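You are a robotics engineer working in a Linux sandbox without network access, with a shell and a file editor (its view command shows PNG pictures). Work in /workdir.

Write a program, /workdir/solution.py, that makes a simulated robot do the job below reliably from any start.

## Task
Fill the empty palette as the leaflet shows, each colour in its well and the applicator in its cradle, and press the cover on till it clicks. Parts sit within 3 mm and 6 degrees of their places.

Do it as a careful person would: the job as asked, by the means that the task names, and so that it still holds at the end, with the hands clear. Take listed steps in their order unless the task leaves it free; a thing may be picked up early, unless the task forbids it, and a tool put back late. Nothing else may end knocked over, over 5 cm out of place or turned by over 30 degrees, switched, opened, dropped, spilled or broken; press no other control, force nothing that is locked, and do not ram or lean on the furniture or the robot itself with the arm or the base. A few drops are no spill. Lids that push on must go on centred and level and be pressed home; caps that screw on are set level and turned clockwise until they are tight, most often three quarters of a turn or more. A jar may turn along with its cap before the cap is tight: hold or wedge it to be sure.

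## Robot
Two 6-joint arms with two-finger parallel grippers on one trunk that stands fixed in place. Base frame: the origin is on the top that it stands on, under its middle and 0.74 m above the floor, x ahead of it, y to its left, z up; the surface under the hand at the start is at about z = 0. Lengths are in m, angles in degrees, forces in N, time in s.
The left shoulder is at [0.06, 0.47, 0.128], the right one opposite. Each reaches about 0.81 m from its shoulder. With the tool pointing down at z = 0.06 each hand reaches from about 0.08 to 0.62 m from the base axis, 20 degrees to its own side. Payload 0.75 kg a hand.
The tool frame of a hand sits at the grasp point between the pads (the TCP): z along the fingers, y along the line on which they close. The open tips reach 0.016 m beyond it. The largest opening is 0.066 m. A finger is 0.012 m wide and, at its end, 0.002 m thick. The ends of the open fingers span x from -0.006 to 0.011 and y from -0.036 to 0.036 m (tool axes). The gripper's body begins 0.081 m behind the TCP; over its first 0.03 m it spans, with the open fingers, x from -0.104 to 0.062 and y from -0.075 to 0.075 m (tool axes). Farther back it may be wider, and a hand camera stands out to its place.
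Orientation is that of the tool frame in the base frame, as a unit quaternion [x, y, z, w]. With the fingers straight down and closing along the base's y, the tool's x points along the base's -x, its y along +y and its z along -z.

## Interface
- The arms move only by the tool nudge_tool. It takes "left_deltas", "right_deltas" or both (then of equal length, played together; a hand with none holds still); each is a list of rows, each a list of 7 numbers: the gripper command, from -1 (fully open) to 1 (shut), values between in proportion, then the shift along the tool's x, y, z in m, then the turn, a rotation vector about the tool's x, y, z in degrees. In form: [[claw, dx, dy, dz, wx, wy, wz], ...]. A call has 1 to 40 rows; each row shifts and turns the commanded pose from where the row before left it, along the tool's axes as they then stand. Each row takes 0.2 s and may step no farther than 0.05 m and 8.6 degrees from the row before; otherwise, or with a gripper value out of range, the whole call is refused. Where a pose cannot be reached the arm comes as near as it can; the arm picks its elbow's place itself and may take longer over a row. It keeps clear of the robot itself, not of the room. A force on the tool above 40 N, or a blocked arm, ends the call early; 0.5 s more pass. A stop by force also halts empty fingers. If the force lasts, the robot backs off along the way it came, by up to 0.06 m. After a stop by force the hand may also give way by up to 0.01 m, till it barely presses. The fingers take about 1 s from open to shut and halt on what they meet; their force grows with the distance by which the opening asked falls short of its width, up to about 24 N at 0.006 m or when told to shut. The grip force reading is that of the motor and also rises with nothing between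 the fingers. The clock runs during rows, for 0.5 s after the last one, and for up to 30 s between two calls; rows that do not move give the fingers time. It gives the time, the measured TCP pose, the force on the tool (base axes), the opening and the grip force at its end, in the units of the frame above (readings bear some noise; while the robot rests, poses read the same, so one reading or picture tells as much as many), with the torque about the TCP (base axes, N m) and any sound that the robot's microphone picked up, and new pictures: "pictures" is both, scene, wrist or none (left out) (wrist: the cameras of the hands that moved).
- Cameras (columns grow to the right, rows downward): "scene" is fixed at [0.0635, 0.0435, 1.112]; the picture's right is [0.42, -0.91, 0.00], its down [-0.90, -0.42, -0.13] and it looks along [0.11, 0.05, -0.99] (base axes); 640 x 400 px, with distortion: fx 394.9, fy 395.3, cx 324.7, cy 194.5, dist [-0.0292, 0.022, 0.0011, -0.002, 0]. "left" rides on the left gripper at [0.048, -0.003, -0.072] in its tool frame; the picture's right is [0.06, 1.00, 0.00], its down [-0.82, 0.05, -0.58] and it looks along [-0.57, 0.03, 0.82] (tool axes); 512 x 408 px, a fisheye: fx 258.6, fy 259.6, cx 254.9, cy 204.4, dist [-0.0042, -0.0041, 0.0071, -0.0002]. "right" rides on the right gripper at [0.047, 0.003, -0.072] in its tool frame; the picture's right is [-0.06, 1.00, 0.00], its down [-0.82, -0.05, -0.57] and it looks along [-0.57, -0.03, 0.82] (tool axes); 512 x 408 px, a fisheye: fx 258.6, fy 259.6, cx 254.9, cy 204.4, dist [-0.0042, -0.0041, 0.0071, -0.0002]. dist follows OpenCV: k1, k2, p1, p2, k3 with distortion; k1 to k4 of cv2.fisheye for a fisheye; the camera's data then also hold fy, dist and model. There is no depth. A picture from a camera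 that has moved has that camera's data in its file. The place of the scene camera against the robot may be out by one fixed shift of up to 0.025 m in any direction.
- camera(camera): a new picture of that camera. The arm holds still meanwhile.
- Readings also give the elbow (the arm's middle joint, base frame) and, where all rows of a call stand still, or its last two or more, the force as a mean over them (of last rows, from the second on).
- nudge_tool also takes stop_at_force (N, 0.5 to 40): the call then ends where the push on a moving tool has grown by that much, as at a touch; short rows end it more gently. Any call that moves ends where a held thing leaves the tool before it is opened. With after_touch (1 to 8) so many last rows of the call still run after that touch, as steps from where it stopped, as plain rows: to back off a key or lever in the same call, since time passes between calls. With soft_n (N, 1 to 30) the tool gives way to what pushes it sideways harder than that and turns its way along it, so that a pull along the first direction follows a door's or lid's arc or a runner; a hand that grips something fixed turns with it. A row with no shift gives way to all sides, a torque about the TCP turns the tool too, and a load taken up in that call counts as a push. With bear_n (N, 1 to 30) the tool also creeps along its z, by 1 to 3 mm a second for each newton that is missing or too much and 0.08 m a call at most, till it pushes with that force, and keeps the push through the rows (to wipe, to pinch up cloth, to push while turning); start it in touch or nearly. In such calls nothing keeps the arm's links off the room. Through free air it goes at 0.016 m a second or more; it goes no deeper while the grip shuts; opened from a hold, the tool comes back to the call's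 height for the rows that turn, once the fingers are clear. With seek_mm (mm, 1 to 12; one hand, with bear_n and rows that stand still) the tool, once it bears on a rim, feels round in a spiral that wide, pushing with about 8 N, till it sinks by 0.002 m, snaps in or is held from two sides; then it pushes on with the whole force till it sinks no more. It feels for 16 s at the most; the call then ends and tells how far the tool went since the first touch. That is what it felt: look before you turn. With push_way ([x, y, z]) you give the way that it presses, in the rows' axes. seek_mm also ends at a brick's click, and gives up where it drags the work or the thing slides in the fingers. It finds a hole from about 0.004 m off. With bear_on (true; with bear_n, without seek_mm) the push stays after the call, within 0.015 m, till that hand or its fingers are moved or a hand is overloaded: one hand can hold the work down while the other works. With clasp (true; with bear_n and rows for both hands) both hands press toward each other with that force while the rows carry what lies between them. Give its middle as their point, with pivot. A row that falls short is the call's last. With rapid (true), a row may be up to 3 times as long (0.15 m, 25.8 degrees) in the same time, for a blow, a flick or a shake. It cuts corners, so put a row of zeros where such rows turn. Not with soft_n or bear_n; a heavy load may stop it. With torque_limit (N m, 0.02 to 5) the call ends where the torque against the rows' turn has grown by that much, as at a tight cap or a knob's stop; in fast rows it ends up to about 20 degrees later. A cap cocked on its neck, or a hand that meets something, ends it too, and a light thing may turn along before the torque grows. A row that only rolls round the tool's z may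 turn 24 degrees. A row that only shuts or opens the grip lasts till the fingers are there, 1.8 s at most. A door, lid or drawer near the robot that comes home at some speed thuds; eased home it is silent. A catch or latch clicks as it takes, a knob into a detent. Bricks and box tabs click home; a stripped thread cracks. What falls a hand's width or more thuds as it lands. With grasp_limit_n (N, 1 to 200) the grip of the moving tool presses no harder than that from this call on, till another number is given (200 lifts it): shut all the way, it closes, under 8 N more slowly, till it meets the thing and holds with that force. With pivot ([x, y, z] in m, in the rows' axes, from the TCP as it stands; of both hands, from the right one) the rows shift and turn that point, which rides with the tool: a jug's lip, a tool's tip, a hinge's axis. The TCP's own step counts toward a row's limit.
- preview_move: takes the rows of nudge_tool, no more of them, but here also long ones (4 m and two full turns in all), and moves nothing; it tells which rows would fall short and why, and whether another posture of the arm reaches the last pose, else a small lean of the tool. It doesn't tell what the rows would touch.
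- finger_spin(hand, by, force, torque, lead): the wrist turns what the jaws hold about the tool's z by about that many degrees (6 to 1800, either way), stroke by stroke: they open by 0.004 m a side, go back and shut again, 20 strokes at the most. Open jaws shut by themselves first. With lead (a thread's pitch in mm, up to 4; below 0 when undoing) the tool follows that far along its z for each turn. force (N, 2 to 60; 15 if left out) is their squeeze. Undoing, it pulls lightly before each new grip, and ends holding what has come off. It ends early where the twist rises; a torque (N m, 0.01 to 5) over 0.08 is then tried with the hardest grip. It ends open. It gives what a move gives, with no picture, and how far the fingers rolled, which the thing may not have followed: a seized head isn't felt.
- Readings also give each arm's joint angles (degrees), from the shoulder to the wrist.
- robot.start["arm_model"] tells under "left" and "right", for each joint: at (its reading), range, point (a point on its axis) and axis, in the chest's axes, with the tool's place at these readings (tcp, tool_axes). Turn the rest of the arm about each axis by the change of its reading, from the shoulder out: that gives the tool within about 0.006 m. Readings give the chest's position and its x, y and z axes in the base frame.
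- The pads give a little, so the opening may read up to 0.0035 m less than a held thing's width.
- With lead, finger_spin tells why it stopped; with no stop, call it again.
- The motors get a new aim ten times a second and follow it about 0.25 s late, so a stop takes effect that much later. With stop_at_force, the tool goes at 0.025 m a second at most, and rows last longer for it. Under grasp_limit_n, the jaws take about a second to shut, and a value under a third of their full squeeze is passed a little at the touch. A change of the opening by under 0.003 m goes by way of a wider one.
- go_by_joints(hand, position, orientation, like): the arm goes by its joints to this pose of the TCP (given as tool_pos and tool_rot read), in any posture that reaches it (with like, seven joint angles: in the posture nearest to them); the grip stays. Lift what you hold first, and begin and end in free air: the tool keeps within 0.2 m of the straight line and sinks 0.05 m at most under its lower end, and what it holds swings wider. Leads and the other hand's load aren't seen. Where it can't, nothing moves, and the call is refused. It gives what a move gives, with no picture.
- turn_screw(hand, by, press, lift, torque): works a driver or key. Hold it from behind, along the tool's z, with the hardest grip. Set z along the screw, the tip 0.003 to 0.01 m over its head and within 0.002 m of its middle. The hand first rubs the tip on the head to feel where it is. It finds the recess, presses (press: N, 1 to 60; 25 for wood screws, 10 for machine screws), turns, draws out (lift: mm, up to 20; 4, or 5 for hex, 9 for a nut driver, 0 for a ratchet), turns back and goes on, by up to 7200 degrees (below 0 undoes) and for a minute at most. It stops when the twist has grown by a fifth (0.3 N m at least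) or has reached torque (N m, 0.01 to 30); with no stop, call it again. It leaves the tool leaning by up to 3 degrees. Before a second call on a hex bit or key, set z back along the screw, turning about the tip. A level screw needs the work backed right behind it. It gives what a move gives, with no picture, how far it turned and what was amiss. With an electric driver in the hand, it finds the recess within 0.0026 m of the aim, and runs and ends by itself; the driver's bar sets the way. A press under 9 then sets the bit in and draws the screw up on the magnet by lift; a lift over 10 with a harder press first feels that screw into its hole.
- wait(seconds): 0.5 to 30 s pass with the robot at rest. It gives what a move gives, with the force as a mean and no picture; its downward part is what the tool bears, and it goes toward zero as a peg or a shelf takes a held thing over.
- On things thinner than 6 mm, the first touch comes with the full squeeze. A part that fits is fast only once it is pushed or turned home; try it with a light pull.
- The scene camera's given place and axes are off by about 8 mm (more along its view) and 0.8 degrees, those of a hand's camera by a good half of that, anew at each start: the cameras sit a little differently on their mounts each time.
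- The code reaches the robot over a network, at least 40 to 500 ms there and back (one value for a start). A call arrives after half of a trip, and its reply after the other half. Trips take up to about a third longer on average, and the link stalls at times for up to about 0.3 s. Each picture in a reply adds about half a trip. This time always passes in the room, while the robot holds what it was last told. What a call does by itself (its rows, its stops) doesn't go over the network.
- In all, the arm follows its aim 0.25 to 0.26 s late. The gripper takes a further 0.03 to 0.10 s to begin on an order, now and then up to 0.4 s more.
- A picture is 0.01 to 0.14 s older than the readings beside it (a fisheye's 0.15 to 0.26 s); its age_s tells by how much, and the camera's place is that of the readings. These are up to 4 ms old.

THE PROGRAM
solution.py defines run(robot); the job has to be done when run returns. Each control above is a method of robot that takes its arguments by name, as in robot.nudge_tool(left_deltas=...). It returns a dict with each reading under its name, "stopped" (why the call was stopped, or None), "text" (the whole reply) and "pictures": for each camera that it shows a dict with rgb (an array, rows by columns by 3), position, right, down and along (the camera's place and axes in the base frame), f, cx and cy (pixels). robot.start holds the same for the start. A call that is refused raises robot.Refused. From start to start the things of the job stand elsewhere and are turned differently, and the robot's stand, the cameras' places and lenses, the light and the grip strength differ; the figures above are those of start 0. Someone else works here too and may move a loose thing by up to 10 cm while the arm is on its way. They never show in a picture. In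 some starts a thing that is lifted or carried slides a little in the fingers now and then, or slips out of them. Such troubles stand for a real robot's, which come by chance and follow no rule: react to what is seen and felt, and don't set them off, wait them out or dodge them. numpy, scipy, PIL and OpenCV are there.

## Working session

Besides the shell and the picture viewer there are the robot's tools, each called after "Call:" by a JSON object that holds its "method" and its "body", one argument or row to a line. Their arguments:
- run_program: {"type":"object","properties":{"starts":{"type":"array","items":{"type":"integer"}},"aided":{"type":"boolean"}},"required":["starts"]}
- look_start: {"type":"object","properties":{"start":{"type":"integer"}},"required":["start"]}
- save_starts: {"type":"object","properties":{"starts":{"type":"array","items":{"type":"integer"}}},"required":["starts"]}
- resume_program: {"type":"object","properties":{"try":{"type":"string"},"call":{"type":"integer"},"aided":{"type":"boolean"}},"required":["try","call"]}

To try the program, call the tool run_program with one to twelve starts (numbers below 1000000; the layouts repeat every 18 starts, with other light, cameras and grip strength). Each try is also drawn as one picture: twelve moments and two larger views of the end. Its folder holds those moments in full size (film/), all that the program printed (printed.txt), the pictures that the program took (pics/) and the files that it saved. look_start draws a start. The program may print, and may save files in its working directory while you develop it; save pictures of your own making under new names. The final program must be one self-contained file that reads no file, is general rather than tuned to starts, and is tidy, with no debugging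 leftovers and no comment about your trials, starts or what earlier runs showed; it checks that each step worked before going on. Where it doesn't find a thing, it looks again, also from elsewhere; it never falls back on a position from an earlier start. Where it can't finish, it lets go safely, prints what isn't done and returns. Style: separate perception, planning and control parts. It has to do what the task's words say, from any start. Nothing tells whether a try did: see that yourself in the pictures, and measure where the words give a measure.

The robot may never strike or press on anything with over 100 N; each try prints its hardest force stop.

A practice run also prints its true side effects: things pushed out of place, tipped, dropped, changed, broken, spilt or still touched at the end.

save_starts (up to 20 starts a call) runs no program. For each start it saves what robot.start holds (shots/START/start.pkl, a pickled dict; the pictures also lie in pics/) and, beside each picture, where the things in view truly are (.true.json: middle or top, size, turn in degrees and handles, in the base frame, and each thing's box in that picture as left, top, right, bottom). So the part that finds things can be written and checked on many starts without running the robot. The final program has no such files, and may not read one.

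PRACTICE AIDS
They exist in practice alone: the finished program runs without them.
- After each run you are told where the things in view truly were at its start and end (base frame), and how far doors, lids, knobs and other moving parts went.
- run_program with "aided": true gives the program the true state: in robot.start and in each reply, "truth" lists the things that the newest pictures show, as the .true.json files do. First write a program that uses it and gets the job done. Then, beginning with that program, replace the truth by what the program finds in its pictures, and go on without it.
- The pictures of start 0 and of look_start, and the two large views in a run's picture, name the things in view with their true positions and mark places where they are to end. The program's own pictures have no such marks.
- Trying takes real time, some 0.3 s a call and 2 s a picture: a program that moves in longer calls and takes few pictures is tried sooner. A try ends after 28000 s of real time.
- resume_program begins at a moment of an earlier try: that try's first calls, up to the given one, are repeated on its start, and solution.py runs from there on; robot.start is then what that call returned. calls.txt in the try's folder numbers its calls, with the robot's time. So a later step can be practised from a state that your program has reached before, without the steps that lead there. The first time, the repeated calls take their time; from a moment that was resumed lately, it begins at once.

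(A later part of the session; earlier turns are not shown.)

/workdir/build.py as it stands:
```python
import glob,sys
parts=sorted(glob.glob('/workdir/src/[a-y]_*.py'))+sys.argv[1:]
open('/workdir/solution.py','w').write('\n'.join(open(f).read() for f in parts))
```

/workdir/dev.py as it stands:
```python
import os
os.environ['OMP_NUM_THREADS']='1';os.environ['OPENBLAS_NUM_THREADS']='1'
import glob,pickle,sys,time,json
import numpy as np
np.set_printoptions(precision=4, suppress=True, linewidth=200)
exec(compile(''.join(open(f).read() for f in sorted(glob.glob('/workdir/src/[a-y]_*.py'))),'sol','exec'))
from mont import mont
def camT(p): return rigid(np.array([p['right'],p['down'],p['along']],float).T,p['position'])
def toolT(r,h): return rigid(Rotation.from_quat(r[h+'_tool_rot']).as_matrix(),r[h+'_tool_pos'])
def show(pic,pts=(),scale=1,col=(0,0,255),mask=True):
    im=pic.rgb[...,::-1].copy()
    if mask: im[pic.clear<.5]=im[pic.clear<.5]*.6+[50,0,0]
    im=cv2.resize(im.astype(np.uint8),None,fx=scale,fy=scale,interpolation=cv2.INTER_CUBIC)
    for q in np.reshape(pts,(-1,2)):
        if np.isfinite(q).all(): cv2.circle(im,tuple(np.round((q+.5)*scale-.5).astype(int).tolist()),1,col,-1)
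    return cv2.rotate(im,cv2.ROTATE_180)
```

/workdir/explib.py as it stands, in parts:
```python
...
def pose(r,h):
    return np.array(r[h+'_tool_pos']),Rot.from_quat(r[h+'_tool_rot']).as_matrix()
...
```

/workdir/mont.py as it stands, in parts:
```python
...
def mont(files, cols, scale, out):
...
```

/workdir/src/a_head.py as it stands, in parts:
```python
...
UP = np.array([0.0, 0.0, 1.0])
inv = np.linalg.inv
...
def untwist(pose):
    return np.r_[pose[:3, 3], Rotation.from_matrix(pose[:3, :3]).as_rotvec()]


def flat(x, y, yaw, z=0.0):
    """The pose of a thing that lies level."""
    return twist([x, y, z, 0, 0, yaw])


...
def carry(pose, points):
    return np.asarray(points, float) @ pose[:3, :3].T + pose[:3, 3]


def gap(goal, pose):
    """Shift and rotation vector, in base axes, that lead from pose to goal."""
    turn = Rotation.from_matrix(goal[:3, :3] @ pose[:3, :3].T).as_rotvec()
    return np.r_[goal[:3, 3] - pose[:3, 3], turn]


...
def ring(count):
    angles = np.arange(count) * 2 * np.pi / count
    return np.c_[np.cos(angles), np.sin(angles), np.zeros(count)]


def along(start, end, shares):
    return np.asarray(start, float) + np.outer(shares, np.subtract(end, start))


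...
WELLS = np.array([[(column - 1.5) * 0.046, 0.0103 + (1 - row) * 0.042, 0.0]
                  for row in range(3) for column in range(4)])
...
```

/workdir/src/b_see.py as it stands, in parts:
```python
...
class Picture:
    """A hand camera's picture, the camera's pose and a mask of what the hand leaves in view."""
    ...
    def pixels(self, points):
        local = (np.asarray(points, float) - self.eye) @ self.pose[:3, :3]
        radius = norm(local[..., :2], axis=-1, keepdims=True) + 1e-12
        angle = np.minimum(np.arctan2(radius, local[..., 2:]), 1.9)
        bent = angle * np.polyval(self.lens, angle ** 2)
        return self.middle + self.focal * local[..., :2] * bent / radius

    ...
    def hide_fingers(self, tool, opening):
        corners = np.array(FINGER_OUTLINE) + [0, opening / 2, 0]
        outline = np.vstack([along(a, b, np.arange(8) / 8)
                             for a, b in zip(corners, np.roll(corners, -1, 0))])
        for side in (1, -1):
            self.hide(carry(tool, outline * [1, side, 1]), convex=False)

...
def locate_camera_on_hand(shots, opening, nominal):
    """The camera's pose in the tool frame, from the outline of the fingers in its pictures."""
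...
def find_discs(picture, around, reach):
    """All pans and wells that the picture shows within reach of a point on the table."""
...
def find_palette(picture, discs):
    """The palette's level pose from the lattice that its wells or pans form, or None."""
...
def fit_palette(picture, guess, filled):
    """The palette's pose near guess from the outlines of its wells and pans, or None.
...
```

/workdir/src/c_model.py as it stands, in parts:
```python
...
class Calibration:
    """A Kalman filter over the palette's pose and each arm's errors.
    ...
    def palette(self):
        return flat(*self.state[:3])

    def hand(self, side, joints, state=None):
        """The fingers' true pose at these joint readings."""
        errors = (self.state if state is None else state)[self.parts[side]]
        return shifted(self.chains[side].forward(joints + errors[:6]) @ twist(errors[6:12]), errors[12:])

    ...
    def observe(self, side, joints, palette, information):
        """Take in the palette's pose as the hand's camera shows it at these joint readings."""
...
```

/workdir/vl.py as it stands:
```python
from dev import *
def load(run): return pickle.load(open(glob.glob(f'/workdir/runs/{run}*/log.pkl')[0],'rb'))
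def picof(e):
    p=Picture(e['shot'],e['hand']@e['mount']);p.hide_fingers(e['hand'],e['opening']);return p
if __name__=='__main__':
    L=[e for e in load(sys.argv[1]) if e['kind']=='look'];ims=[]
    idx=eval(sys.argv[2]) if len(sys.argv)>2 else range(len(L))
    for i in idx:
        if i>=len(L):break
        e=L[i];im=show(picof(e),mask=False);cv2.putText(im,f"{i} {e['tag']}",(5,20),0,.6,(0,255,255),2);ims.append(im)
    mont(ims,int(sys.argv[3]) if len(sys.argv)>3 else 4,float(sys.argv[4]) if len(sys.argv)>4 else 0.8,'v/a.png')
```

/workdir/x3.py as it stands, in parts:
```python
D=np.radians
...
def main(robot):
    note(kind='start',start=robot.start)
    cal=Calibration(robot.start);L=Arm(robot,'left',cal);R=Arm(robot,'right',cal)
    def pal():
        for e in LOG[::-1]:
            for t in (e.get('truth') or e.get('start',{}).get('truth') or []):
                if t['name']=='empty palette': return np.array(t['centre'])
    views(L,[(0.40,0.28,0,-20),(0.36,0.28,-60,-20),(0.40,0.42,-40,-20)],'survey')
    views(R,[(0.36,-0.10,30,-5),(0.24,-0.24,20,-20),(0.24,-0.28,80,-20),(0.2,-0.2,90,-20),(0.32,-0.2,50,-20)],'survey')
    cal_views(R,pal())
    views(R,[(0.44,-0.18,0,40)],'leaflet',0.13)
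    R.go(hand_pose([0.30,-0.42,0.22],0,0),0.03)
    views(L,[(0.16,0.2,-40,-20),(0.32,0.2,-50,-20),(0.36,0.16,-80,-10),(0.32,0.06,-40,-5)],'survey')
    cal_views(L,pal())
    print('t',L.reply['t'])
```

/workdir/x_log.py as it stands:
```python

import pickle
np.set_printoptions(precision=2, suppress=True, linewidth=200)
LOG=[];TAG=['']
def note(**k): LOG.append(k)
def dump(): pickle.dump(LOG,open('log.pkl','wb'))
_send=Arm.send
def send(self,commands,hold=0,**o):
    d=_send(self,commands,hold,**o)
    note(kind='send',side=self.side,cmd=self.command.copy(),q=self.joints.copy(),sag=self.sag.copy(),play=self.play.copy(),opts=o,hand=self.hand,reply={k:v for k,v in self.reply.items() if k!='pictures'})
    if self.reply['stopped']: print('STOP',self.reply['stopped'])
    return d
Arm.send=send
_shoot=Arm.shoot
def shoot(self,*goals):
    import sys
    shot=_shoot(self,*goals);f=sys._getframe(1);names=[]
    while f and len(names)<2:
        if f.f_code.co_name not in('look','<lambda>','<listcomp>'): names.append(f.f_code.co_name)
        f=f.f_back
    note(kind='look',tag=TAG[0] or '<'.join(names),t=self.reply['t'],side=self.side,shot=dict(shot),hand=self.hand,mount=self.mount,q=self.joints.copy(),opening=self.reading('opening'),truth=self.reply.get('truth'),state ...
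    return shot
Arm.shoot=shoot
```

View /workdir/v/a.png

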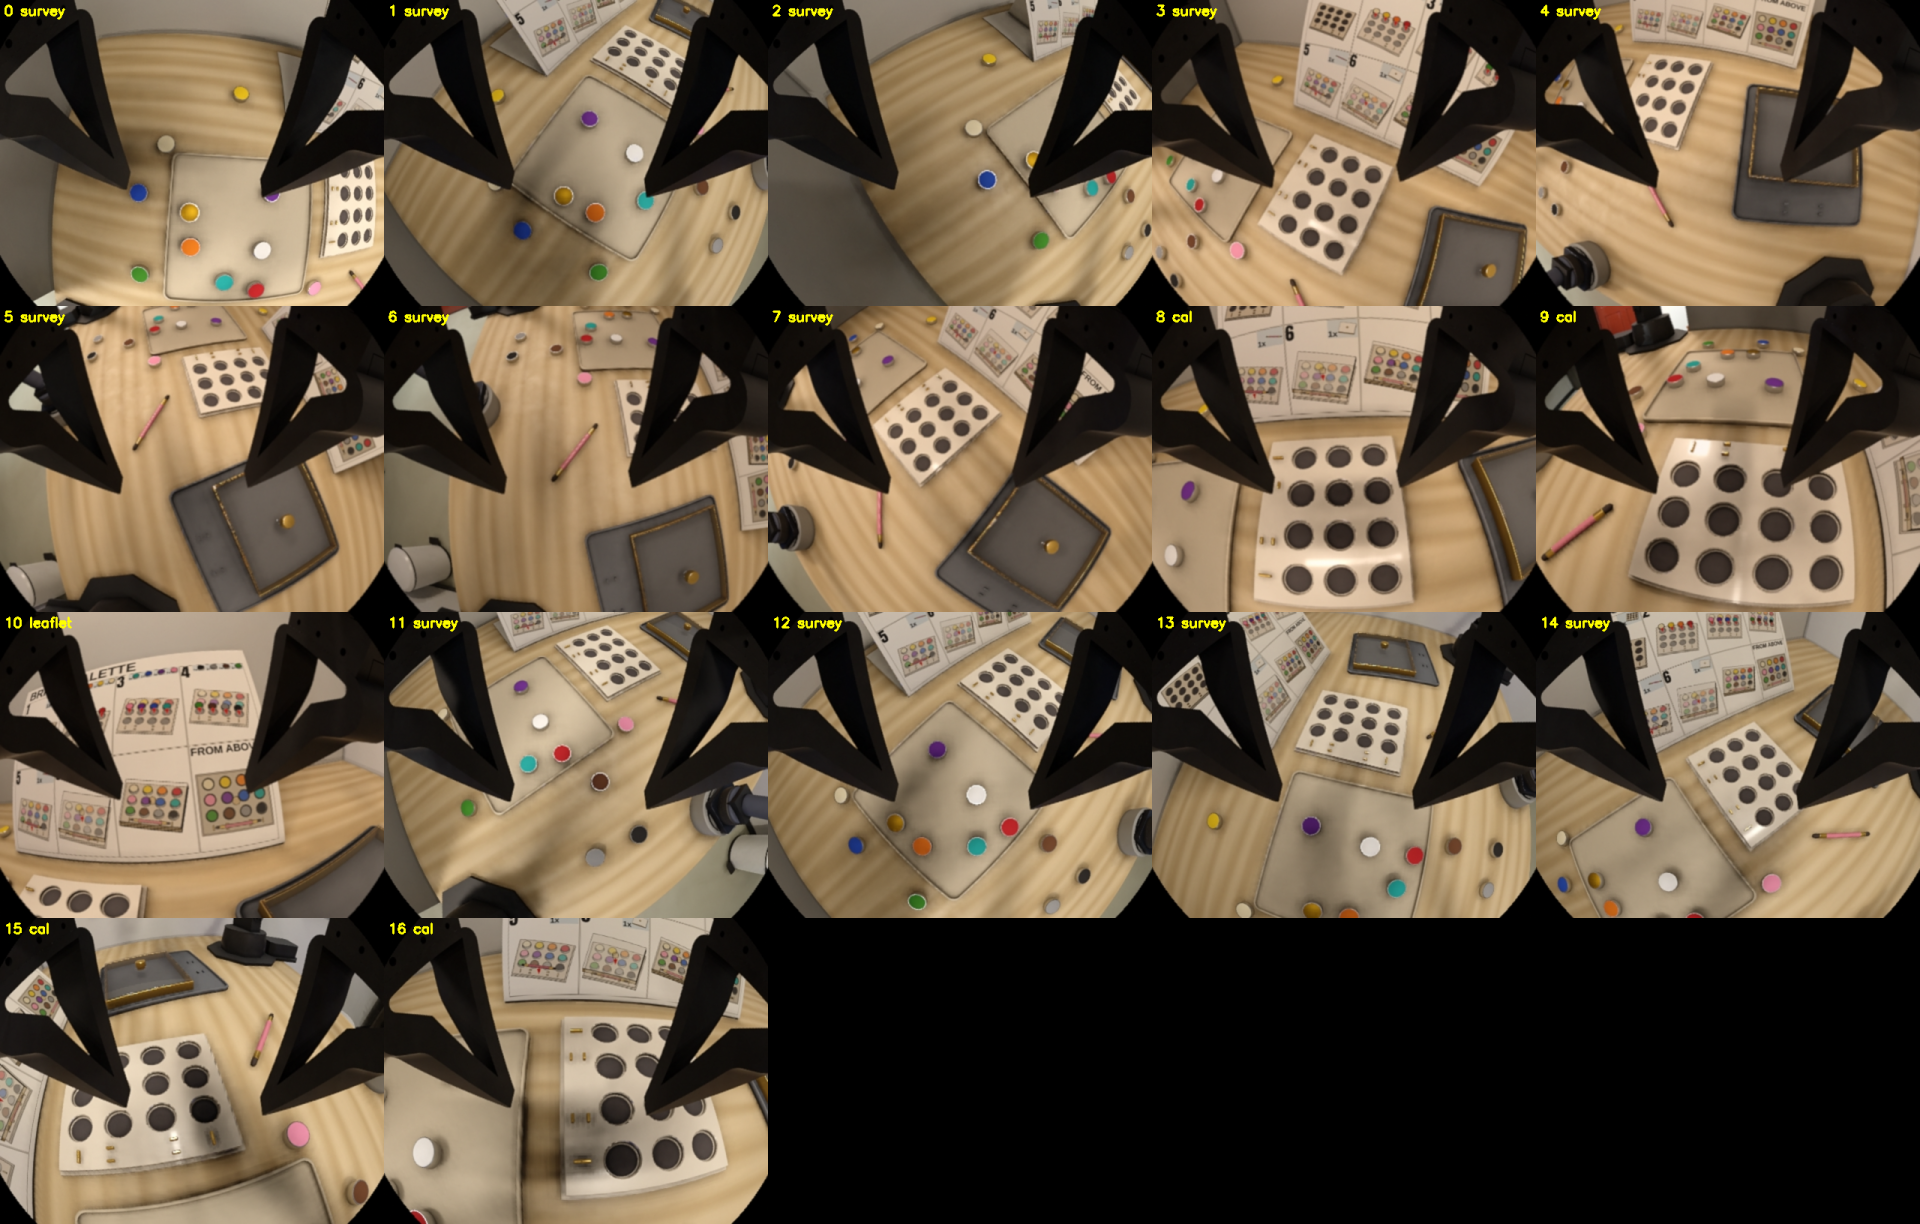

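```bash
cd /workdir; sed -i "s/views(R,\[(0.44,-0.18,0,40)\],'leaflet',0.13)/views(R,[(0.44,-0.14,0,42),(0.44,-0.22,0,42)],'leaflet',0.135)/" x3.py; python build.py x_log.py x3.py
```

```text
(no output)
```

Call:
{"method": "run_program", "body": {
  "starts": [103,104,105,106,107,108,109,110,111,112,113,114],
  "aided": true
}}

```text
start 103: the program ran to its end; ended at 60 s after 19 calls; force stops 0; side effects: none; picture: runs/011_start103/film.png
truly, at the start (base frame, m): empty palette middle [0.345, -0.068, 0.009], turned -90.0 degrees; cream eyeshadow pan middle [0.605, 0.336, 0.007], turned -101.0 degrees; yellow eyeshadow pan middle [0.466, -0.17, 0.007], turned -82.0 degrees; orange eyeshadow pan middle [0.427, 0.377, 0.007], turned -48.0 degrees; red eyeshadow pan middle [0.57, 0.194, 0.007], turned -79.0 degrees; pink eyeshadow pan middle [0.575, 0.258, 0.007], turned -38.0 degrees; purple eyeshadow pan middle [0.365, 0.1, 0.011], turned -142.0 degrees; blue eyeshadow pan middle [0.242, 0.097, 0.011], turned -162.0 degrees; teal eyeshadow pan middle [0.427, 0.17, 0.011], turned -62.0 degrees; green eyeshadow pan middle [0.351, 0.213, 0.011], turned 117.0 degrees; brown eyeshadow pan middle [0.129, 0.209, 0.007], turned -71.0 degrees; grey eyeshadow pan middle [0.478, 0.015, 0.007], turned 101.0 degrees; black eyeshadow pan middle [0.267, 0.276, 0.011], turned 48.0 degrees; double-ended applicator middle [0.196, -0.108, 0.005], turned 121.0 degrees; clear palette cover middle [0.341, -0.366, 0.024], turned -93.0 degrees; gold eyeshadow pan middle [0.376, 0.283, 0.011], turned 90.0 degrees
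truly, at the end (base frame, m): empty palette middle [0.345, -0.068, 0.009], turned -90.0 degrees; cream eyeshadow pan middle [0.605, 0.336, 0.007], turned -101.0 degrees; yellow eyeshadow pan middle [0.466, -0.17, 0.007], turned -82.0 degrees; orange eyeshadow pan middle [0.427, 0.377, 0.007], turned -48.0 degrees; red eyeshadow pan middle [0.57, 0.194, 0.007], turned -79.0 degrees; pink eyeshadow pan middle [0.575, 0.258, 0.007], turned -38.0 degrees; purple eyeshadow pan middle [0.365, 0.1, 0.011], turned -142.0 degrees; blue eyeshadow pan middle [0.242, 0.097, 0.011], turned -162.0 degrees; teal eyeshadow pan middle [0.427, 0.17, 0.011], turned -62.0 degrees; green eyeshadow pan middle [0.351, 0.213, 0.011], turned 117.0 degrees; brown eyeshadow pan middle [0.129, 0.209, 0.007], turned -71.0 degrees; grey eyeshadow pan middle [0.478, 0.015, 0.007], turned 101.0 degrees; black eyeshadow pan middle [0.267, 0.276, 0.011], turned 48.0 degrees; double-ended applicator middle [0.196, -0.108, 0.005], turned 121.0 degrees; clear palette cover middle [0.341, -0.366, 0.024], turned -93.0 degrees; white eyeshadow pan middle [0.317, 0.164, 0.011], turned 90.0 degrees
t 59.3

start 104: the program ran to its end; ended at 53 s after 19 calls; force stops 0; side effects: none; picture: runs/011_start104/film.png
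truly, at the start (base frame, m): empty palette middle [0.37, -0.071, 0.009], turned -4.0 degrees; cream eyeshadow pan middle [0.254, 0.364, 0.007], turned 149.0 degrees; yellow eyeshadow pan middle [0.636, 0.264, 0.007], turned -42.0 degrees; orange eyeshadow pan middle [0.373, 0.148, 0.011], turned -152.0 degrees; red eyeshadow pan middle [0.152, 0.227, 0.007], turned -21.0 degrees; pink eyeshadow pan middle [0.074, 0.172, 0.007], turned -81.0 degrees; purple eyeshadow pan middle [0.264, 0.091, 0.011], turned 144.0 degrees; blue eyeshadow pan middle [0.313, 0.294, 0.011], turned -152.0 degrees; teal eyeshadow pan middle [0.174, 0.137, 0.007], turned -126.0 degrees; green eyeshadow pan middle [0.23, 0.024, 0.007], turned -7.0 degrees; brown eyeshadow pan middle [0.163, 0.022, 0.007], turned 36.0 degrees; grey eyeshadow pan middle [0.532, 0.264, 0.007], turned 138.0 degrees; black eyeshadow pan middle [0.421, 0.366, 0.007], turned 70.0 degrees; double-ended applicator middle [0.161, -0.085, 0.005], turned -80.0 degrees; clear palette cover middle [0.346, -0.368, 0.024], turned -96.0 degrees; white eyeshadow pan middle [0.317, 0.164, 0.011], turned 90.0 degrees
truly, at the end (base frame, m): empty palette middle [0.37, -0.071, 0.009], turned -4.0 degrees; cream eyeshadow pan middle [0.254, 0.364, 0.007], turned 149.0 degrees; yellow eyeshadow pan middle [0.636, 0.264, 0.007], turned -42.0 degrees; orange eyeshadow pan middle [0.373, 0.148, 0.011], turned -152.0 degrees; red eyeshadow pan middle [0.152, 0.227, 0.007], turned -21.0 degrees; pink eyeshadow pan middle [0.074, 0.172, 0.007], turned -81.0 degrees; purple eyeshadow pan middle [0.264, 0.091, 0.011], turned 144.0 degrees; blue eyeshadow pan middle [0.313, 0.294, 0.011], turned -152.0 degrees; teal eyeshadow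 pan middle [0.174, 0.137, 0.007], turned -126.0 degrees; green eyeshadow pan middle [0.23, 0.024, 0.007], turned -7.0 degrees; brown eyeshadow pan middle [0.163, 0.022, 0.007], turned 36.0 degrees; grey eyeshadow pan middle [0.532, 0.264, 0.007], turned 138.0 degrees; black eyeshadow pan middle [0.421, 0.366, 0.007], turned 70.0 degrees; double-ended applicator middle [0.161, -0.085, 0.005], turned -80.0 degrees; clear palette cover middle [0.346, -0.368, 0.024], turned -96.0 degrees; white eyeshadow pan middle [0.317, 0.164, 0.011], turned 90.0 degrees
t 53.3

start 105: the program ran to its end; ended at 55 s after 19 calls; force stops 0; side effects: none; picture: runs/011_start105/film.png
truly, at the start (base frame, m): empty palette middle [0.345, -0.018, 0.009], turned -90.0 degrees; cream eyeshadow pan middle [0.145, 0.327, 0.007], turned 179.0 degrees; yellow eyeshadow pan middle [0.588, 0.291, 0.007], turned 170.0 degrees; orange eyeshadow pan middle [0.15, 0.094, 0.007], turned 64.0 degrees; red eyeshadow pan middle [0.463, 0.071, 0.007], turned 155.0 degrees; pink eyeshadow pan middle [0.569, 0.233, 0.007], turned 108.0 degrees; purple eyeshadow pan middle [0.101, 0.207, 0.007], turned -175.0 degrees; blue eyeshadow pan middle [0.524, 0.351, 0.007], turned 110.0 degrees; teal eyeshadow pan middle [0.245, 0.22, 0.011], turned 124.0 degrees; green eyeshadow pan middle [0.437, 0.444, 0.007], turned -37.0 degrees; brown eyeshadow pan middle [0.091, 0.337, 0.007], turned 121.0 degrees; grey eyeshadow pan middle [0.424, 0.167, 0.011], turned -116.0 degrees; black eyeshadow pan middle [0.162, 0.154, 0.007], turned 61.0 degrees; double-ended applicator middle [0.219, -0.005, 0.005], turned 104.0 degrees; clear palette cover middle [0.336, -0.295, 0.024], turned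 -95.0 degrees; palette cover tray middle [0.309, -0.293, 0.005], turned -95.0 degrees
truly, at the end (base frame, m): empty palette middle [0.345, -0.018, 0.009], turned -90.0 degrees; cream eyeshadow pan middle [0.145, 0.327, 0.007], turned 179.0 degrees; yellow eyeshadow pan middle [0.588, 0.291, 0.007], turned 170.0 degrees; orange eyeshadow pan middle [0.15, 0.094, 0.007], turned 64.0 degrees; red eyeshadow pan middle [0.463, 0.071, 0.007], turned 155.0 degrees; pink eyeshadow pan middle [0.569, 0.233, 0.007], turned 108.0 degrees; purple eyeshadow pan middle [0.101, 0.207, 0.007], turned -175.0 degrees; blue eyeshadow pan middle [0.524, 0.351, 0.007], turned 110.0 degrees; teal eyeshadow pan middle [0.245, 0.22, 0.011], turned 124.0 degrees; green eyeshadow pan middle [0.437, 0.444, 0.007], turned -37.0 degrees; brown eyeshadow pan middle [0.091, 0.337, 0.007], turned 121.0 degrees; grey eyeshadow pan middle [0.424, 0.167, 0.011], turned -116.0 degrees; black eyeshadow pan middle [0.162, 0.154, 0.007], turned 61.0 degrees; double-ended applicator middle [0.219, -0.005, 0.005], turned 104.0 degrees; clear palette cover middle [0.336, -0.295, 0.024], turned -95.0 degrees; white eyeshadow pan middle [0.317, 0.214, 0.011], turned 90.0 degrees
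t 55.2

start 106: the program ran to its end; ended at 62 s after 19 calls; force stops 0; side effects: none; picture: runs/011_start106/film.png
truly, at the start (base frame, m): empty palette middle [0.304, -0.057, 0.009], turned -164.0 degrees; cream eyeshadow pan middle [0.635, 0.24, 0.007], turned 78.0 degrees; yellow eyeshadow pan middle [0.463, -0.029, 0.007], turned 143.0 degrees; orange eyeshadow pan middle [0.382, 0.115, 0.011], turned 36.0 degrees; red eyeshadow pan middle [0.47, 0.362, 0.007], turned 19.0 degrees; pink eyeshadow pan middle [0.562, 0.379, 0.007], turned -19.0 degrees; purple eyeshadow pan middle [0.362, 0.359, 0.007], turned 152.0 degrees; blue eyeshadow pan middle [0.221, 0.4, 0.007], turned 130.0 degrees; teal eyeshadow pan middle [0.521, 0.195, 0.007], turned -62.0 degrees; green eyeshadow pan middle [0.312, 0.263, 0.011], turned -10.0 degrees; brown eyeshadow pan middle [0.289, 0.087, 0.011], turned -25.0 degrees; grey eyeshadow pan middle [0.13, 0.062, 0.007], turned -179.0 degrees; black eyeshadow pan middle [0.172, 0.158, 0.007], turned 131.0 degrees; double-ended applicator middle [0.251, -0.372, 0.009], turned -90.0 degrees; clear palette cover middle [0.358, -0.331, 0.024], turned -84.0 degrees; white eyeshadow pan middle [0.317, 0.164, 0.011], turned 90.0 degrees
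truly, at the end (base frame, m): empty palette middle [0.304, -0.057, 0.009], turned -164.0 degrees; cream eyeshadow pan middle [0.635, 0.24, 0.007], turned 78.0 degrees; yellow eyeshadow pan middle [0.463, -0.029, 0.007], turned 143.0 degrees; orange eyeshadow pan middle [0.382, 0.115, 0.011], turned 36.0 degrees; red eyeshadow pan middle [0.47, 0.362, 0.007], turned 19.0 degrees; pink eyeshadow pan middle [0.562, 0.379, 0.007], turned -19.0 degrees; purple eyeshadow pan middle [0.362, 0.359, 0.007], turned 152.0 degrees; blue eyeshadow pan middle [0.221, 0.4, 0.007], turned 130.0 degrees; teal eyeshadow pan middle [0.521, 0.195, 0.007], turned -62.0 degrees; green eyeshadow pan middle [0.312, 0.263, 0.011], turned -10.0 degrees; brown eyeshadow pan middle [0.289, 0.087, 0.011], turned -25.0 degrees; grey eyeshadow pan middle [0.13, 0.062, 0.007], turned -179.0 degrees; black eyeshadow pan middle [0.172, 0.158, 0.007], turned 131.0 degrees; double-ended applicator middle [0.251, -0.372, 0.009], turned -90.0 degrees; clear palette cover middle [0.358, -0.331, 0.024], turned -84.0 degrees; white eyeshadow pan middle [0.317, 0.164, 0.011], turned 90.0 degrees
t 61.9

start 107: the program ran to its end; ended at 62 s after 19 calls; force stops 0; side effects: none; picture: runs/011_start107/film.png
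truly, at the start (base frame, m): empty palette middle [0.293, -0.062, 0.009], turned -100.0 degrees; cream eyeshadow pan middle [0.365, 0.149, 0.011], turned -67.0 degrees; yellow eyeshadow pan middle [0.295, 0.11, 0.011], turned 46.0 degrees; orange eyeshadow pan middle [0.241, 0.087, 0.011], turned -175.0 degrees; red eyeshadow pan middle [0.463, -0.114, 0.007], turned -43.0 degrees; pink eyeshadow pan middle [0.155, 0.107, 0.007], turned 131.0 degrees; purple eyeshadow pan middle [0.124, -0.161, 0.007], turned 164.0 degrees; blue eyeshadow pan middle [0.429, 0.104, 0.011], turned 173.0 degrees; teal eyeshadow pan middle [0.452, 0.369, 0.007], turned 151.0 degrees; green eyeshadow pan middle [0.476, 0.016, 0.007], turned 96.0 degrees; brown eyeshadow pan middle [0.139, 0.348, 0.007], turned 47.0 degrees; grey eyeshadow pan middle [0.581, 0.202, 0.007], turned 58.0 degrees; black eyeshadow pan middle [0.093, 0.287, 0.007], turned -112.0 degrees; double-ended applicator middle [0.12, -0.313, 0.005], turned 123.0 degrees; clear palette cover middle [0.362, -0.371, 0.024], turned -91.0 degrees; white eyeshadow pan middle [0.317, 0.164, 0.011], turned 90.0 degrees
truly, at the end (base frame, m): empty palette middle [0.293, -0.062, 0.009], turned -100.0 degrees; cream eyeshadow pan middle [0.365, 0.149, 0.011], turned -67.0 degrees; yellow eyeshadow pan middle [0.295, 0.11, 0.011], turned 46.0 degrees; orange eyeshadow pan middle [0.241, 0.087, 0.011], turned -175.0 degrees; red eyeshadow pan middle [0.463, -0.114, 0.007], turned -43.0 degrees; pink eyeshadow pan middle [0.155, 0.107, 0.007], turned 131.0 degrees; purple eyeshadow pan middle [0.124, -0.161, 0.007], turned 164.0 degrees; blue eyeshadow pan middle [0.429, 0.104, 0.011], turned 173.0 degrees; teal eyeshadow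 pan middle [0.452, 0.369, 0.007], turned 151.0 degrees; green eyeshadow pan middle [0.476, 0.016, 0.007], turned 96.0 degrees; brown eyeshadow pan middle [0.139, 0.348, 0.007], turned 47.0 degrees; grey eyeshadow pan middle [0.581, 0.202, 0.007], turned 58.0 degrees; black eyeshadow pan middle [0.093, 0.287, 0.007], turned -112.0 degrees; double-ended applicator middle [0.12, -0.313, 0.005], turned 123.0 degrees; clear palette cover middle [0.362, -0.371, 0.024], turned -91.0 degrees; white eyeshadow pan middle [0.317, 0.164, 0.011], turned 90.0 degrees
t 61.3

start 108: the program ran to its end; ended at 54 s after 19 calls; force stops 0; side effects: none; picture: runs/011_start108/film.png
truly, at the start (base frame, m): empty palette middle [0.345, -0.018, 0.009], turned -90.0 degrees; cream eyeshadow pan middle [0.155, 0.164, 0.007], turned 169.0 degrees; yellow eyeshadow pan middle [0.533, 0.391, 0.007], turned 122.0 degrees; orange eyeshadow pan middle [0.136, 0.276, 0.007], turned -74.0 degrees; red eyeshadow pan middle [0.244, 0.464, 0.007], turned -34.0 degrees; pink eyeshadow pan middle [0.411, 0.446, 0.007], turned -162.0 degrees; purple eyeshadow pan middle [0.265, 0.173, 0.011], turned -164.0 degrees; blue eyeshadow pan middle [0.181, -0.091, 0.007], turned -37.0 degrees; teal eyeshadow pan middle [0.227, 0.406, 0.007], turned -15.0 degrees; green eyeshadow pan middle [0.181, 0.093, 0.007], turned -47.0 degrees; brown eyeshadow pan middle [0.471, -0.003, 0.007], turned 125.0 degrees; grey eyeshadow pan middle [0.434, 0.238, 0.011], turned -38.0 degrees; black eyeshadow pan middle [0.574, 0.333, 0.007], turned 44.0 degrees; double-ended applicator middle [0.098, -0.278, 0.005], turned 95.0 degrees; clear palette cover middle [0.364, -0.325, 0.024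], turned -104.0 degrees; gold eyeshadow pan middle [0.376, 0.333, 0.011], turned 90.0 degrees
truly, at the end (base frame, m): empty palette middle [0.345, -0.018, 0.009], turned -90.0 degrees; cream eyeshadow pan middle [0.155, 0.164, 0.007], turned 169.0 degrees; yellow eyeshadow pan middle [0.533, 0.391, 0.007], turned 122.0 degrees; orange eyeshadow pan middle [0.136, 0.276, 0.007], turned -74.0 degrees; pink eyeshadow pan middle [0.411, 0.446, 0.007], turned -162.0 degrees; purple eyeshadow pan middle [0.265, 0.173, 0.011], turned -164.0 degrees; blue eyeshadow pan middle [0.181, -0.091, 0.007], turned -37.0 degrees; teal eyeshadow pan middle [0.227, 0.406, 0.007], turned -15.0 degrees; green eyeshadow pan middle [0.181, 0.093, 0.007], turned -47.0 degrees; brown eyeshadow pan middle [0.471, -0.003, 0.007], turned 125.0 degrees; grey eyeshadow pan middle [0.434, 0.238, 0.011], turned -38.0 degrees; black eyeshadow pan middle [0.574, 0.333, 0.007], turned 44.0 degrees; double-ended applicator middle [0.098, -0.278, 0.005], turned 95.0 degrees; clear palette cover middle [0.364, -0.325, 0.024], turned -104.0 degrees; white eyeshadow pan middle [0.317, 0.214, 0.011], turned 90.0 degrees; eyeshadow pan tray middle [0.345, 0.242, 0.005], turned -90.0 degrees
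t 54.3

start 109: the program ran to its end; ended at 63 s after 19 calls; force stops 0; side effects: none; picture: runs/011_start109/film.png
truly, at the start (base frame, m): empty palette middle [0.345, -0.068, 0.009], turned -90.0 degrees; cream eyeshadow pan middle [0.162, 0.004, 0.007], turned -140.0 degrees; yellow eyeshadow pan middle [0.376, 0.108, 0.011], turned 46.0 degrees; orange eyeshadow pan middle [0.241, 0.399, 0.007], turned -114.0 degrees; red eyeshadow pan middle [0.355, 0.386, 0.007], turned -5.0 degrees; pink eyeshadow pan middle [0.256, 0.248, 0.011], turned -180.0 degrees; purple eyeshadow pan middle [0.251, 0.119, 0.011], turned 145.0 degrees; blue eyeshadow pan middle [0.058, 0.177, 0.007], turned 65.0 degrees; teal eyeshadow pan middle [0.312, 0.291, 0.011], turned 176.0 degrees; green eyeshadow pan middle [0.157, 0.361, 0.007], turned -143.0 degrees; brown eyeshadow pan middle [0.167, 0.163, 0.007], turned 180.0 degrees; grey eyeshadow pan middle [0.441, 0.173, 0.011], turned 47.0 degrees; black eyeshadow pan middle [0.516, 0.365, 0.007], turned 52.0 degrees; double-ended applicator middle [0.111, -0.231, 0.005], turned 61.0 degrees; clear palette cover middle [0.385, -0.369, 0.024], turned -94.0 degrees; palette cover tray middle [0.357, -0.368, 0.005], turned -94.0 degrees
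truly, at the end (base frame, m): empty palette middle [0.345, -0.068, 0.009], turned -90.0 degrees; cream eyeshadow pan middle [0.162, 0.004, 0.007], turned -140.0 degrees; yellow eyeshadow pan middle [0.376, 0.108, 0.011], turned 46.0 degrees; orange eyeshadow pan middle [0.241, 0.399, 0.007], turned -114.0 degrees; red eyeshadow pan middle [0.355, 0.386, 0.007], turned -5.0 degrees; pink eyeshadow pan middle [0.256, 0.248, 0.011], turned -180.0 degrees; purple eyeshadow pan middle [0.251, 0.119, 0.011], turned 145.0 degrees; blue eyeshadow pan middle [0.058, 0.177, 0.007], turned 65.0 degrees; teal eyeshadow pan middle [0.312, 0.291, 0.011], turned 176.0 degrees; green eyeshadow pan middle [0.157, 0.361, 0.007], turned -143.0 degrees; brown eyeshadow pan middle [0.167, 0.163, 0.007], turned 180.0 degrees; grey eyeshadow pan middle [0.441, 0.173, 0.011], turned 47.0 degrees; black eyeshadow pan middle [0.516, 0.365, 0.007], turned 52.0 degrees; double-ended applicator middle [0.111, -0.231, 0.005], turned 61.0 degrees; clear palette cover middle [0.385, -0.369, 0.024], turned -94.0 degrees; white eyeshadow pan middle [0.317, 0.164, 0.011], turned 90.0 degrees
t 62.6

start 110: the program ran to its end; ended at 56 s after 19 calls; force stops 0; side effects: none; picture: runs/011_start110/film.png
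truly, at the start (base frame, m): empty palette middle [0.362, -0.086, 0.009], turned 6.0 degrees; cream eyeshadow pan middle [0.266, 0.23, 0.011], turned 89.0 degrees; yellow eyeshadow pan middle [0.612, 0.246, 0.007], turned -126.0 degrees; orange eyeshadow pan middle [0.437, 0.177, 0.011], turned 76.0 degrees; red eyeshadow pan middle [0.541, 0.27, 0.007], turned -70.0 degrees; pink eyeshadow pan middle [0.482, 0.37, 0.007], turned 66.0 degrees; purple eyeshadow pan middle [0.379, 0.092, 0.011], turned 96.0 degrees; blue eyeshadow pan middle [0.179, 0.131, 0.007], turned -97.0 degrees; teal eyeshadow pan middle [0.162, 0.075, 0.007], turned -82.0 degrees; green eyeshadow pan middle [0.24, 0.367, 0.007], turned 11.0 degrees; brown eyeshadow pan middle [0.159, 0.235, 0.007], turned 75.0 degrees; grey eyeshadow pan middle [0.105, 0.197, 0.007], turned 103.0 degrees; black eyeshadow pan middle [0.248, 0.147, 0.011], turned 115.0 degrees; double-ended applicator middle [0.149, -0.231, 0.005], turned 172.0 degrees; clear palette cover middle [0.377, -0.351, 0.024], turned -88.0 degrees; white eyeshadow pan middle [0.317, 0.164, 0.011], turned 90.0 degrees
truly, at the end (base frame, m): empty palette middle [0.362, -0.086, 0.009], turned 6.0 degrees; cream eyeshadow pan middle [0.266, 0.23, 0.011], turned 89.0 degrees; yellow eyeshadow pan middle [0.612, 0.246, 0.007], turned -126.0 degrees; orange eyeshadow pan middle [0.437, 0.177, 0.011], turned 76.0 degrees; red eyeshadow pan middle [0.541, 0.27, 0.007], turned -70.0 degrees; pink eyeshadow pan middle [0.482, 0.37, 0.007], turned 66.0 degrees; purple eyeshadow pan middle [0.379, 0.092, 0.011], turned 96.0 degrees; blue eyeshadow pan middle [0.179, 0.131, 0.007], turned -97.0 degrees; teal eyeshadow pan middle [0.162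, 0.075, 0.007], turned -82.0 degrees; brown eyeshadow pan middle [0.159, 0.235, 0.007], turned 75.0 degrees; grey eyeshadow pan middle [0.105, 0.197, 0.007], turned 103.0 degrees; black eyeshadow pan middle [0.248, 0.147, 0.011], turned 115.0 degrees; double-ended applicator middle [0.149, -0.231, 0.005], turned 172.0 degrees; clear palette cover middle [0.377, -0.351, 0.024], turned -88.0 degrees; white eyeshadow pan middle [0.317, 0.164, 0.011], turned 90.0 degrees; eyeshadow pan tray middle [0.345, 0.192, 0.005], turned -90.0 degrees
t 55.8

start 111: the program ran to its end; ended at 62 s after 19 calls; force stops 0; side effects: none; picture: runs/011_start111/film.png
truly, at the start (base frame, m): empty palette middle [0.345, -0.068, 0.009], turned -90.0 degrees; cream eyeshadow pan middle [0.267, 0.298, 0.011], turned 88.0 degrees; yellow eyeshadow pan middle [0.439, 0.231, 0.011], turned -68.0 degrees; orange eyeshadow pan middle [0.158, 0.247, 0.007], turned 131.0 degrees; red eyeshadow pan middle [0.35, 0.408, 0.007], turned -142.0 degrees; pink eyeshadow pan middle [0.158, 0.156, 0.007], turned -120.0 degrees; purple eyeshadow pan middle [0.225, -0.104, 0.007], turned 83.0 degrees; blue eyeshadow pan middle [0.204, -0.161, 0.007], turned -109.0 degrees; teal eyeshadow pan middle [0.396, 0.171, 0.011], turned 107.0 degrees; green eyeshadow pan middle [0.473, -0.069, 0.007], turned 102.0 degrees; brown eyeshadow pan middle [0.28, 0.227, 0.011], turned 75.0 degrees; grey eyeshadow pan middle [0.174, 0.08, 0.007], turned -136.0 degrees; black eyeshadow pan middle [0.565, 0.157, 0.007], turned -79.0 degrees; double-ended applicator middle [0.181, -0.034, 0.005], turned -96.0 degrees; clear palette cover middle [0.333, -0.357, 0.024], turned -98.0 degrees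; eyeshadow pan tray middle [0.345, 0.191, 0.005], turned -90.0 degrees
truly, at the end (base frame, m): empty palette middle [0.345, -0.068, 0.009], turned -90.0 degrees; yellow eyeshadow pan middle [0.439, 0.231, 0.011], turned -68.0 degrees; orange eyeshadow pan middle [0.158, 0.247, 0.007], turned 131.0 degrees; red eyeshadow pan middle [0.35, 0.408, 0.007], turned -142.0 degrees; pink eyeshadow pan middle [0.158, 0.156, 0.007], turned -120.0 degrees; purple eyeshadow pan middle [0.225, -0.104, 0.007], turned 83.0 degrees; blue eyeshadow pan middle [0.204, -0.161, 0.007], turned -109.0 degrees; teal eyeshadow pan middle [0.396, 0.171, 0.011], turned 107.0 degrees; green eyeshadow pan middle [0.473, -0.069, 0.007], turned 102.0 degrees; brown eyeshadow pan middle [0.28, 0.227, 0.011], turned 75.0 degrees; grey eyeshadow pan middle [0.174, 0.08, 0.007], turned -136.0 degrees; black eyeshadow pan middle [0.565, 0.157, 0.007], turned -79.0 degrees; double-ended applicator middle [0.181, -0.034, 0.005], turned -96.0 degrees; clear palette cover middle [0.333, -0.357, 0.024], turned -98.0 degrees; white eyeshadow pan middle [0.317, 0.163, 0.011], turned 90.0 degrees; eyeshadow pan tray middle [0.345, 0.191, 0.005], turned -90.0 degrees
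t 61.5

start 112: the program ran to its end; ended at 63 s after 19 calls; force stops 0; side effects: none; picture: runs/011_start112/film.png
truly, at the start (base frame, m): empty palette middle [0.247, -0.021, 0.009], turned -85.0 degrees; cream eyeshadow pan middle [0.187, 0.221, 0.007], turned -110.0 degrees; yellow eyeshadow pan middle [0.461, 0.065, 0.007], turned 89.0 degrees; orange eyeshadow pan middle [0.209, 0.428, 0.007], turned 3.0 degrees; red eyeshadow pan middle [0.536, 0.258, 0.007], turned -15.0 degrees; pink eyeshadow pan middle [0.39, 0.076, 0.007], turned 117.0 degrees; purple eyeshadow pan middle [0.124, 0.209, 0.007], turned -77.0 degrees; blue eyeshadow pan middle [0.443, 0.276, 0.011], turned 165.0 degrees; teal eyeshadow pan middle [0.348, 0.413, 0.007], turned -43.0 degrees; green eyeshadow pan middle [0.401, -0.103, 0.007], turned -175.0 degrees; brown eyeshadow pan middle [0.16, 0.141, 0.007], turned -94.0 degrees; grey eyeshadow pan middle [0.379, 0.47, 0.007], turned -100.0 degrees; black eyeshadow pan middle [0.056, 0.177, 0.007], turned 180.0 degrees; double-ended applicator middle [0.248, -0.272, 0.009], turned -90.0 degrees; clear palette cover middle [0.373, -0.272, 0.024], turned -90.0 degrees; gold eyeshadow pan middle [0.376, 0.333, 0.011], turned 90.0 degrees
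truly, at the end (base frame, m): empty palette middle [0.247, -0.021, 0.009], turned -85.0 degrees; cream eyeshadow pan middle [0.187, 0.221, 0.007], turned -110.0 degrees; yellow eyeshadow pan middle [0.461, 0.065, 0.007], turned 89.0 degrees; red eyeshadow pan middle [0.536, 0.258, 0.007], turned -15.0 degrees; pink eyeshadow pan middle [0.39, 0.076, 0.007], turned 117.0 degrees; purple eyeshadow pan middle [0.124, 0.209, 0.007], turned -77.0 degrees; blue eyeshadow pan middle [0.443, 0.276, 0.011], turned 165.0 degrees; teal eyeshadow pan middle [0.348, 0.413, 0.007], turned -43.0 degrees; green eyeshadow pan middle [0.401, -0.103, 0.007], turned -175.0 degrees; brown eyeshadow pan middle [0.16, 0.141, 0.007], turned -94.0 degrees; grey eyeshadow pan middle [0.379, 0.47, 0.007], turned -100.0 degrees; black eyeshadow pan middle [0.056, 0.177, 0.007], turned 180.0 degrees; double-ended applicator middle [0.248, -0.272, 0.009], turned -90.0 degrees; clear palette cover middle [0.373, -0.272, 0.024], turned -90.0 degrees; white eyeshadow pan middle [0.317, 0.214, 0.011], turned 90.0 degrees; eyeshadow pan tray middle [0.345, 0.242, 0.005], turned -90.0 degrees
t 62.7

start 113: the program ran to its end; ended at 58 s after 19 calls; force stops 0; side effects: none; picture: runs/011_start113/film.png
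truly, at the start (base frame, m): empty palette middle [0.221, -0.034, 0.009], turned 175.0 degrees; cream eyeshadow pan middle [0.143, 0.21, 0.007], turned 45.0 degrees; yellow eyeshadow pan middle [0.219, 0.343, 0.011], turned 65.0 degrees; orange eyeshadow pan middle [0.075, 0.208, 0.007], turned 93.0 degrees; red eyeshadow pan middle [0.254, 0.285, 0.011], turned 50.0 degrees; pink eyeshadow pan middle [0.523, 0.306, 0.007], turned -4.0 degrees; purple eyeshadow pan middle [0.116, 0.148, 0.007], turned -166.0 degrees; blue eyeshadow pan middle [0.366, -0.013, 0.007], turned -175.0 degrees; teal eyeshadow pan middle [0.212, 0.199, 0.011], turned -69.0 degrees; green eyeshadow pan middle [0.237, 0.411, 0.007], turned -171.0 degrees; brown eyeshadow pan middle [0.319, 0.172, 0.011], turned 80.0 degrees; grey eyeshadow pan middle [0.425, 0.01, 0.007], turned -134.0 degrees; black eyeshadow pan middle [0.304, 0.089, 0.007], turned -109.0 degrees; double-ended applicator middle [0.067, -0.206, 0.005], turned -66.0 degrees; clear palette cover middle [0.317, -0.284, 0.024], turned -89.0 degrees; gold eyeshadow pan middle [0.326, 0.333, 0.011], turned 90.0 degrees
truly, at the end (base frame, m): empty palette middle [0.221, -0.034, 0.009], turned 175.0 degrees; cream eyeshadow pan middle [0.143, 0.21, 0.007], turned 45.0 degrees; orange eyeshadow pan middle [0.075, 0.208, 0.007], turned 93.0 degrees; pink eyeshadow pan middle [0.523, 0.306, 0.007], turned -4.0 degrees; purple eyeshadow pan middle [0.116, 0.148, 0.007], turned -166.0 degrees; blue eyeshadow pan middle [0.366, -0.013, 0.007], turned -175.0 degrees; teal eyeshadow pan middle [0.212, 0.199, 0.011], turned -69.0 degrees; green eyeshadow pan middle [0.237, 0.411, 0.007], turned -171.0 degrees; brown eyeshadow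 pan middle [0.319, 0.172, 0.011], turned 80.0 degrees; grey eyeshadow pan middle [0.425, 0.01, 0.007], turned -134.0 degrees; black eyeshadow pan middle [0.304, 0.089, 0.007], turned -109.0 degrees; double-ended applicator middle [0.067, -0.206, 0.005], turned -66.0 degrees; clear palette cover middle [0.317, -0.284, 0.024], turned -89.0 degrees; white eyeshadow pan middle [0.267, 0.214, 0.011], turned 90.0 degrees; palette cover tray middle [0.289, -0.285, 0.005], turned -89.0 degrees; eyeshadow pan tray middle [0.295, 0.242, 0.005], turned -90.0 degrees
t 57.6

start 114: the program ran to its end; ended at 65 s after 19 calls; force stops 0; side effects: none; picture: runs/011_start114/film.png
truly, at the start (base frame, m): empty palette middle [0.345, -0.068, 0.009], turned -90.0 degrees; cream eyeshadow pan middle [0.55, 0.231, 0.007], turned -16.0 degrees; yellow eyeshadow pan middle [0.364, 0.405, 0.007], turned -30.0 degrees; orange eyeshadow pan middle [0.448, 0.199, 0.011], turned 131.0 degrees; red eyeshadow pan middle [0.62, 0.277, 0.007], turned 99.0 degrees; pink eyeshadow pan middle [0.441, 0.254, 0.011], turned 35.0 degrees; purple eyeshadow pan middle [0.229, -0.024, 0.007], turned -20.0 degrees; blue eyeshadow pan middle [0.157, 0.366, 0.007], turned 177.0 degrees; teal eyeshadow pan middle [0.087, 0.127, 0.007], turned 144.0 degrees; green eyeshadow pan middle [0.177, 0.037, 0.007], turned 175.0 degrees; brown eyeshadow pan middle [0.181, 0.262, 0.007], turned 0.0 degrees; grey eyeshadow pan middle [0.24, 0.204, 0.011], turned 88.0 degrees; black eyeshadow pan middle [0.475, 0.013, 0.007], turned -109.0 degrees; double-ended applicator middle [0.135, -0.153, 0.005], turned -123.0 degrees; clear palette cover middle [0.351, -0.371, 0.024], turned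 -91.0 degrees; white eyeshadow pan middle [0.317, 0.164, 0.011], turned 90.0 degrees
truly, at the end (base frame, m): empty palette middle [0.345, -0.068, 0.009], turned -90.0 degrees; cream eyeshadow pan middle [0.55, 0.231, 0.007], turned -16.0 degrees; yellow eyeshadow pan middle [0.364, 0.405, 0.007], turned -30.0 degrees; orange eyeshadow pan middle [0.448, 0.199, 0.011], turned 131.0 degrees; red eyeshadow pan middle [0.62, 0.277, 0.007], turned 99.0 degrees; pink eyeshadow pan middle [0.441, 0.254, 0.011], turned 35.0 degrees; purple eyeshadow pan middle [0.229, -0.024, 0.007], turned -20.0 degrees; blue eyeshadow pan middle [0.157, 0.366, 0.007], turned 177.0 degrees; teal eyeshadow pan middle [0.087, 0.127, 0.007], turned 144.0 degrees; green eyeshadow pan middle [0.177, 0.037, 0.007], turned 175.0 degrees; brown eyeshadow pan middle [0.181, 0.262, 0.007], turned 0.0 degrees; grey eyeshadow pan middle [0.24, 0.204, 0.011], turned 88.0 degrees; black eyeshadow pan middle [0.475, 0.013, 0.007], turned -109.0 degrees; double-ended applicator middle [0.135, -0.153, 0.005], turned -123.0 degrees; clear palette cover middle [0.351, -0.371, 0.024], turned -91.0 degrees; white eyeshadow pan middle [0.317, 0.164, 0.011], turned 90.0 degrees
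t 64.4
```

```bash
cd /workdir; cat > h1.py <<'E'
from vl import *
def truth_of(L):
    T={}
    for e in L:
        for t in (e.get('truth') or e.get('start',{}).get('truth') or []): T[t['name']]=t
    return T
def calibrate(run,verbose=False):
    L=load(run);cal=Calibration(L[0]['start']);V=[e for e in L if e['kind']=='look'];M={}
    for s in('right','left'):
        vs=[e for e in V if e['side']==s and e['tag']=='survey']
        M[s]=locate_camera_on_hand([e['shot'] for e in vs],vs[0]['opening'],vs[0]['mount'])
        if verbose: print(s,None if M[s] is None else untwist(inv(vs[0]['mount'])@M[s])*[1e3,1e3,1e3,57,57,57])
    def pic(e):
        H=cal.hand(e['side'],e['q']);p=Picture(e['shot'],H@M[e['side']]);p.hide_fingers(H,e['opening']);return p
    out=''
    for s in('right','left'):
        got=False
        for e in V:
            if e['side']!=s or e['tag']=='leaflet':continue
            p=pic(e);P=cal.palette if got else find_palette(p,find_discs(p,p.eye+.1*p.pose[:3,2],.3))
            F=None if P is None else fit_palette(p,P,np.zeros(12,bool))
            if F: cal.observe(s,e['q'],*F);got=True
            out+='+' if F else '.' if P is None else '-'
        out+=' '
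    T=truth_of(L);t=T['empty palette'];off=cal.palette@inv(flat(*t['centre'][:2],np.radians(t['yaw'])))
    print(run,out,gap(cal.palette,flat(*t['centre'][:2],np.radians(t['yaw'])))[[0,1,5]]*[1e3,1e3,57])
    return dict(cal=cal,M=M,V=V,T=T,off=off)
def pic(D,e):
    H=D['cal'].hand(e['side'],e['q']);p=Picture(e['shot'],H@D['M'][e['side']]);p.hide_fingers(H,e['opening']);return p
RUNS=[r.split('/')[-1] for r in sorted(glob.glob('runs/01[01]_*'))]
def getD(r): return pickle.load(open(f'v/D{r}.pkl','rb'))
if __name__=='__main__':
    for r in RUNS:
        pickle.dump(calibrate(r),open(f'v/D{r}.pkl','wb'))
E
time python h1.py
```

```text
010_start100 +++-+++ ...-.++++  [-12.2758  -6.9403  -0.5508]
010_start101 +++++++ ...-.++++  [8.3798 9.8876 1.7956]
010_start102 +++-+++ ...++++++  [0.7734 0.4314 0.0186]
011_start103 +++++++ .......++  [4.6884 2.8094 0.0005]
011_start104 +++++++ ...++++++  [-1.2392 -0.4595  0.1535]
011_start105 +++++++ ...++++++  [-0.6152  3.9315  0.6006]
011_start106 +-+++++ ...++++++  [ 1.3923 -4.142  -0.6087]
011_start107 +++++++ ......+++  [0.2329 1.0272 0.4943]
011_start108 +-+++++ ...++++++  [-5.4581 -0.3064  0.2323]
011_start109 +++-+++ .....++++  [-2.6421  1.9986  0.3147]
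011_start110 +++++++ .....+---  [-14.7569   5.6141  -5.0624]
011_start111 +++-+++ .....++++  [-0.234   1.194   0.4882]
011_start112 +-++-++ ......+++  [0.0471 0.2004 0.1826]
011_start113 ..+++++ ......+++  [ 0.438  -2.3671  0.281 ]
011_start114 +++++++ ...++++++  [ 0.8962 -2.3039 -0.1539]
real	0m33.755s
user	0m34.045s
sys	0m1.619s
```

```bash
cd /workdir; cat > h2.py <<'E'
from h1 import *
ims=[]
for r,ks in[('011_start110',[14,15]),('011_start103',[14,15]),('011_start113',[3,4]),('010_start100',[6,14])]:
    D=getD(r)
    for k in ks:
        p=pic(D,D['V'][k]);ds=find_discs(p,p.eye+.1*p.pose[:3,2],.3);P=find_palette(p,ds)
        pts=[p.pixels(d.centre+ring(20)*.014) for d in ds]
        if P is not None: pts.append(p.pixels(carry(P,np.vstack([along([-.1,-.065,.01],[.1,-.065,.01],np.linspace(0,1,30)),WELLS+.01*UP]))))
        ims.append(show(p,np.vstack(pts)))
mont(ims,4,.95,'v/a.png')
E
python h2.py
```

```text
(no output)
```

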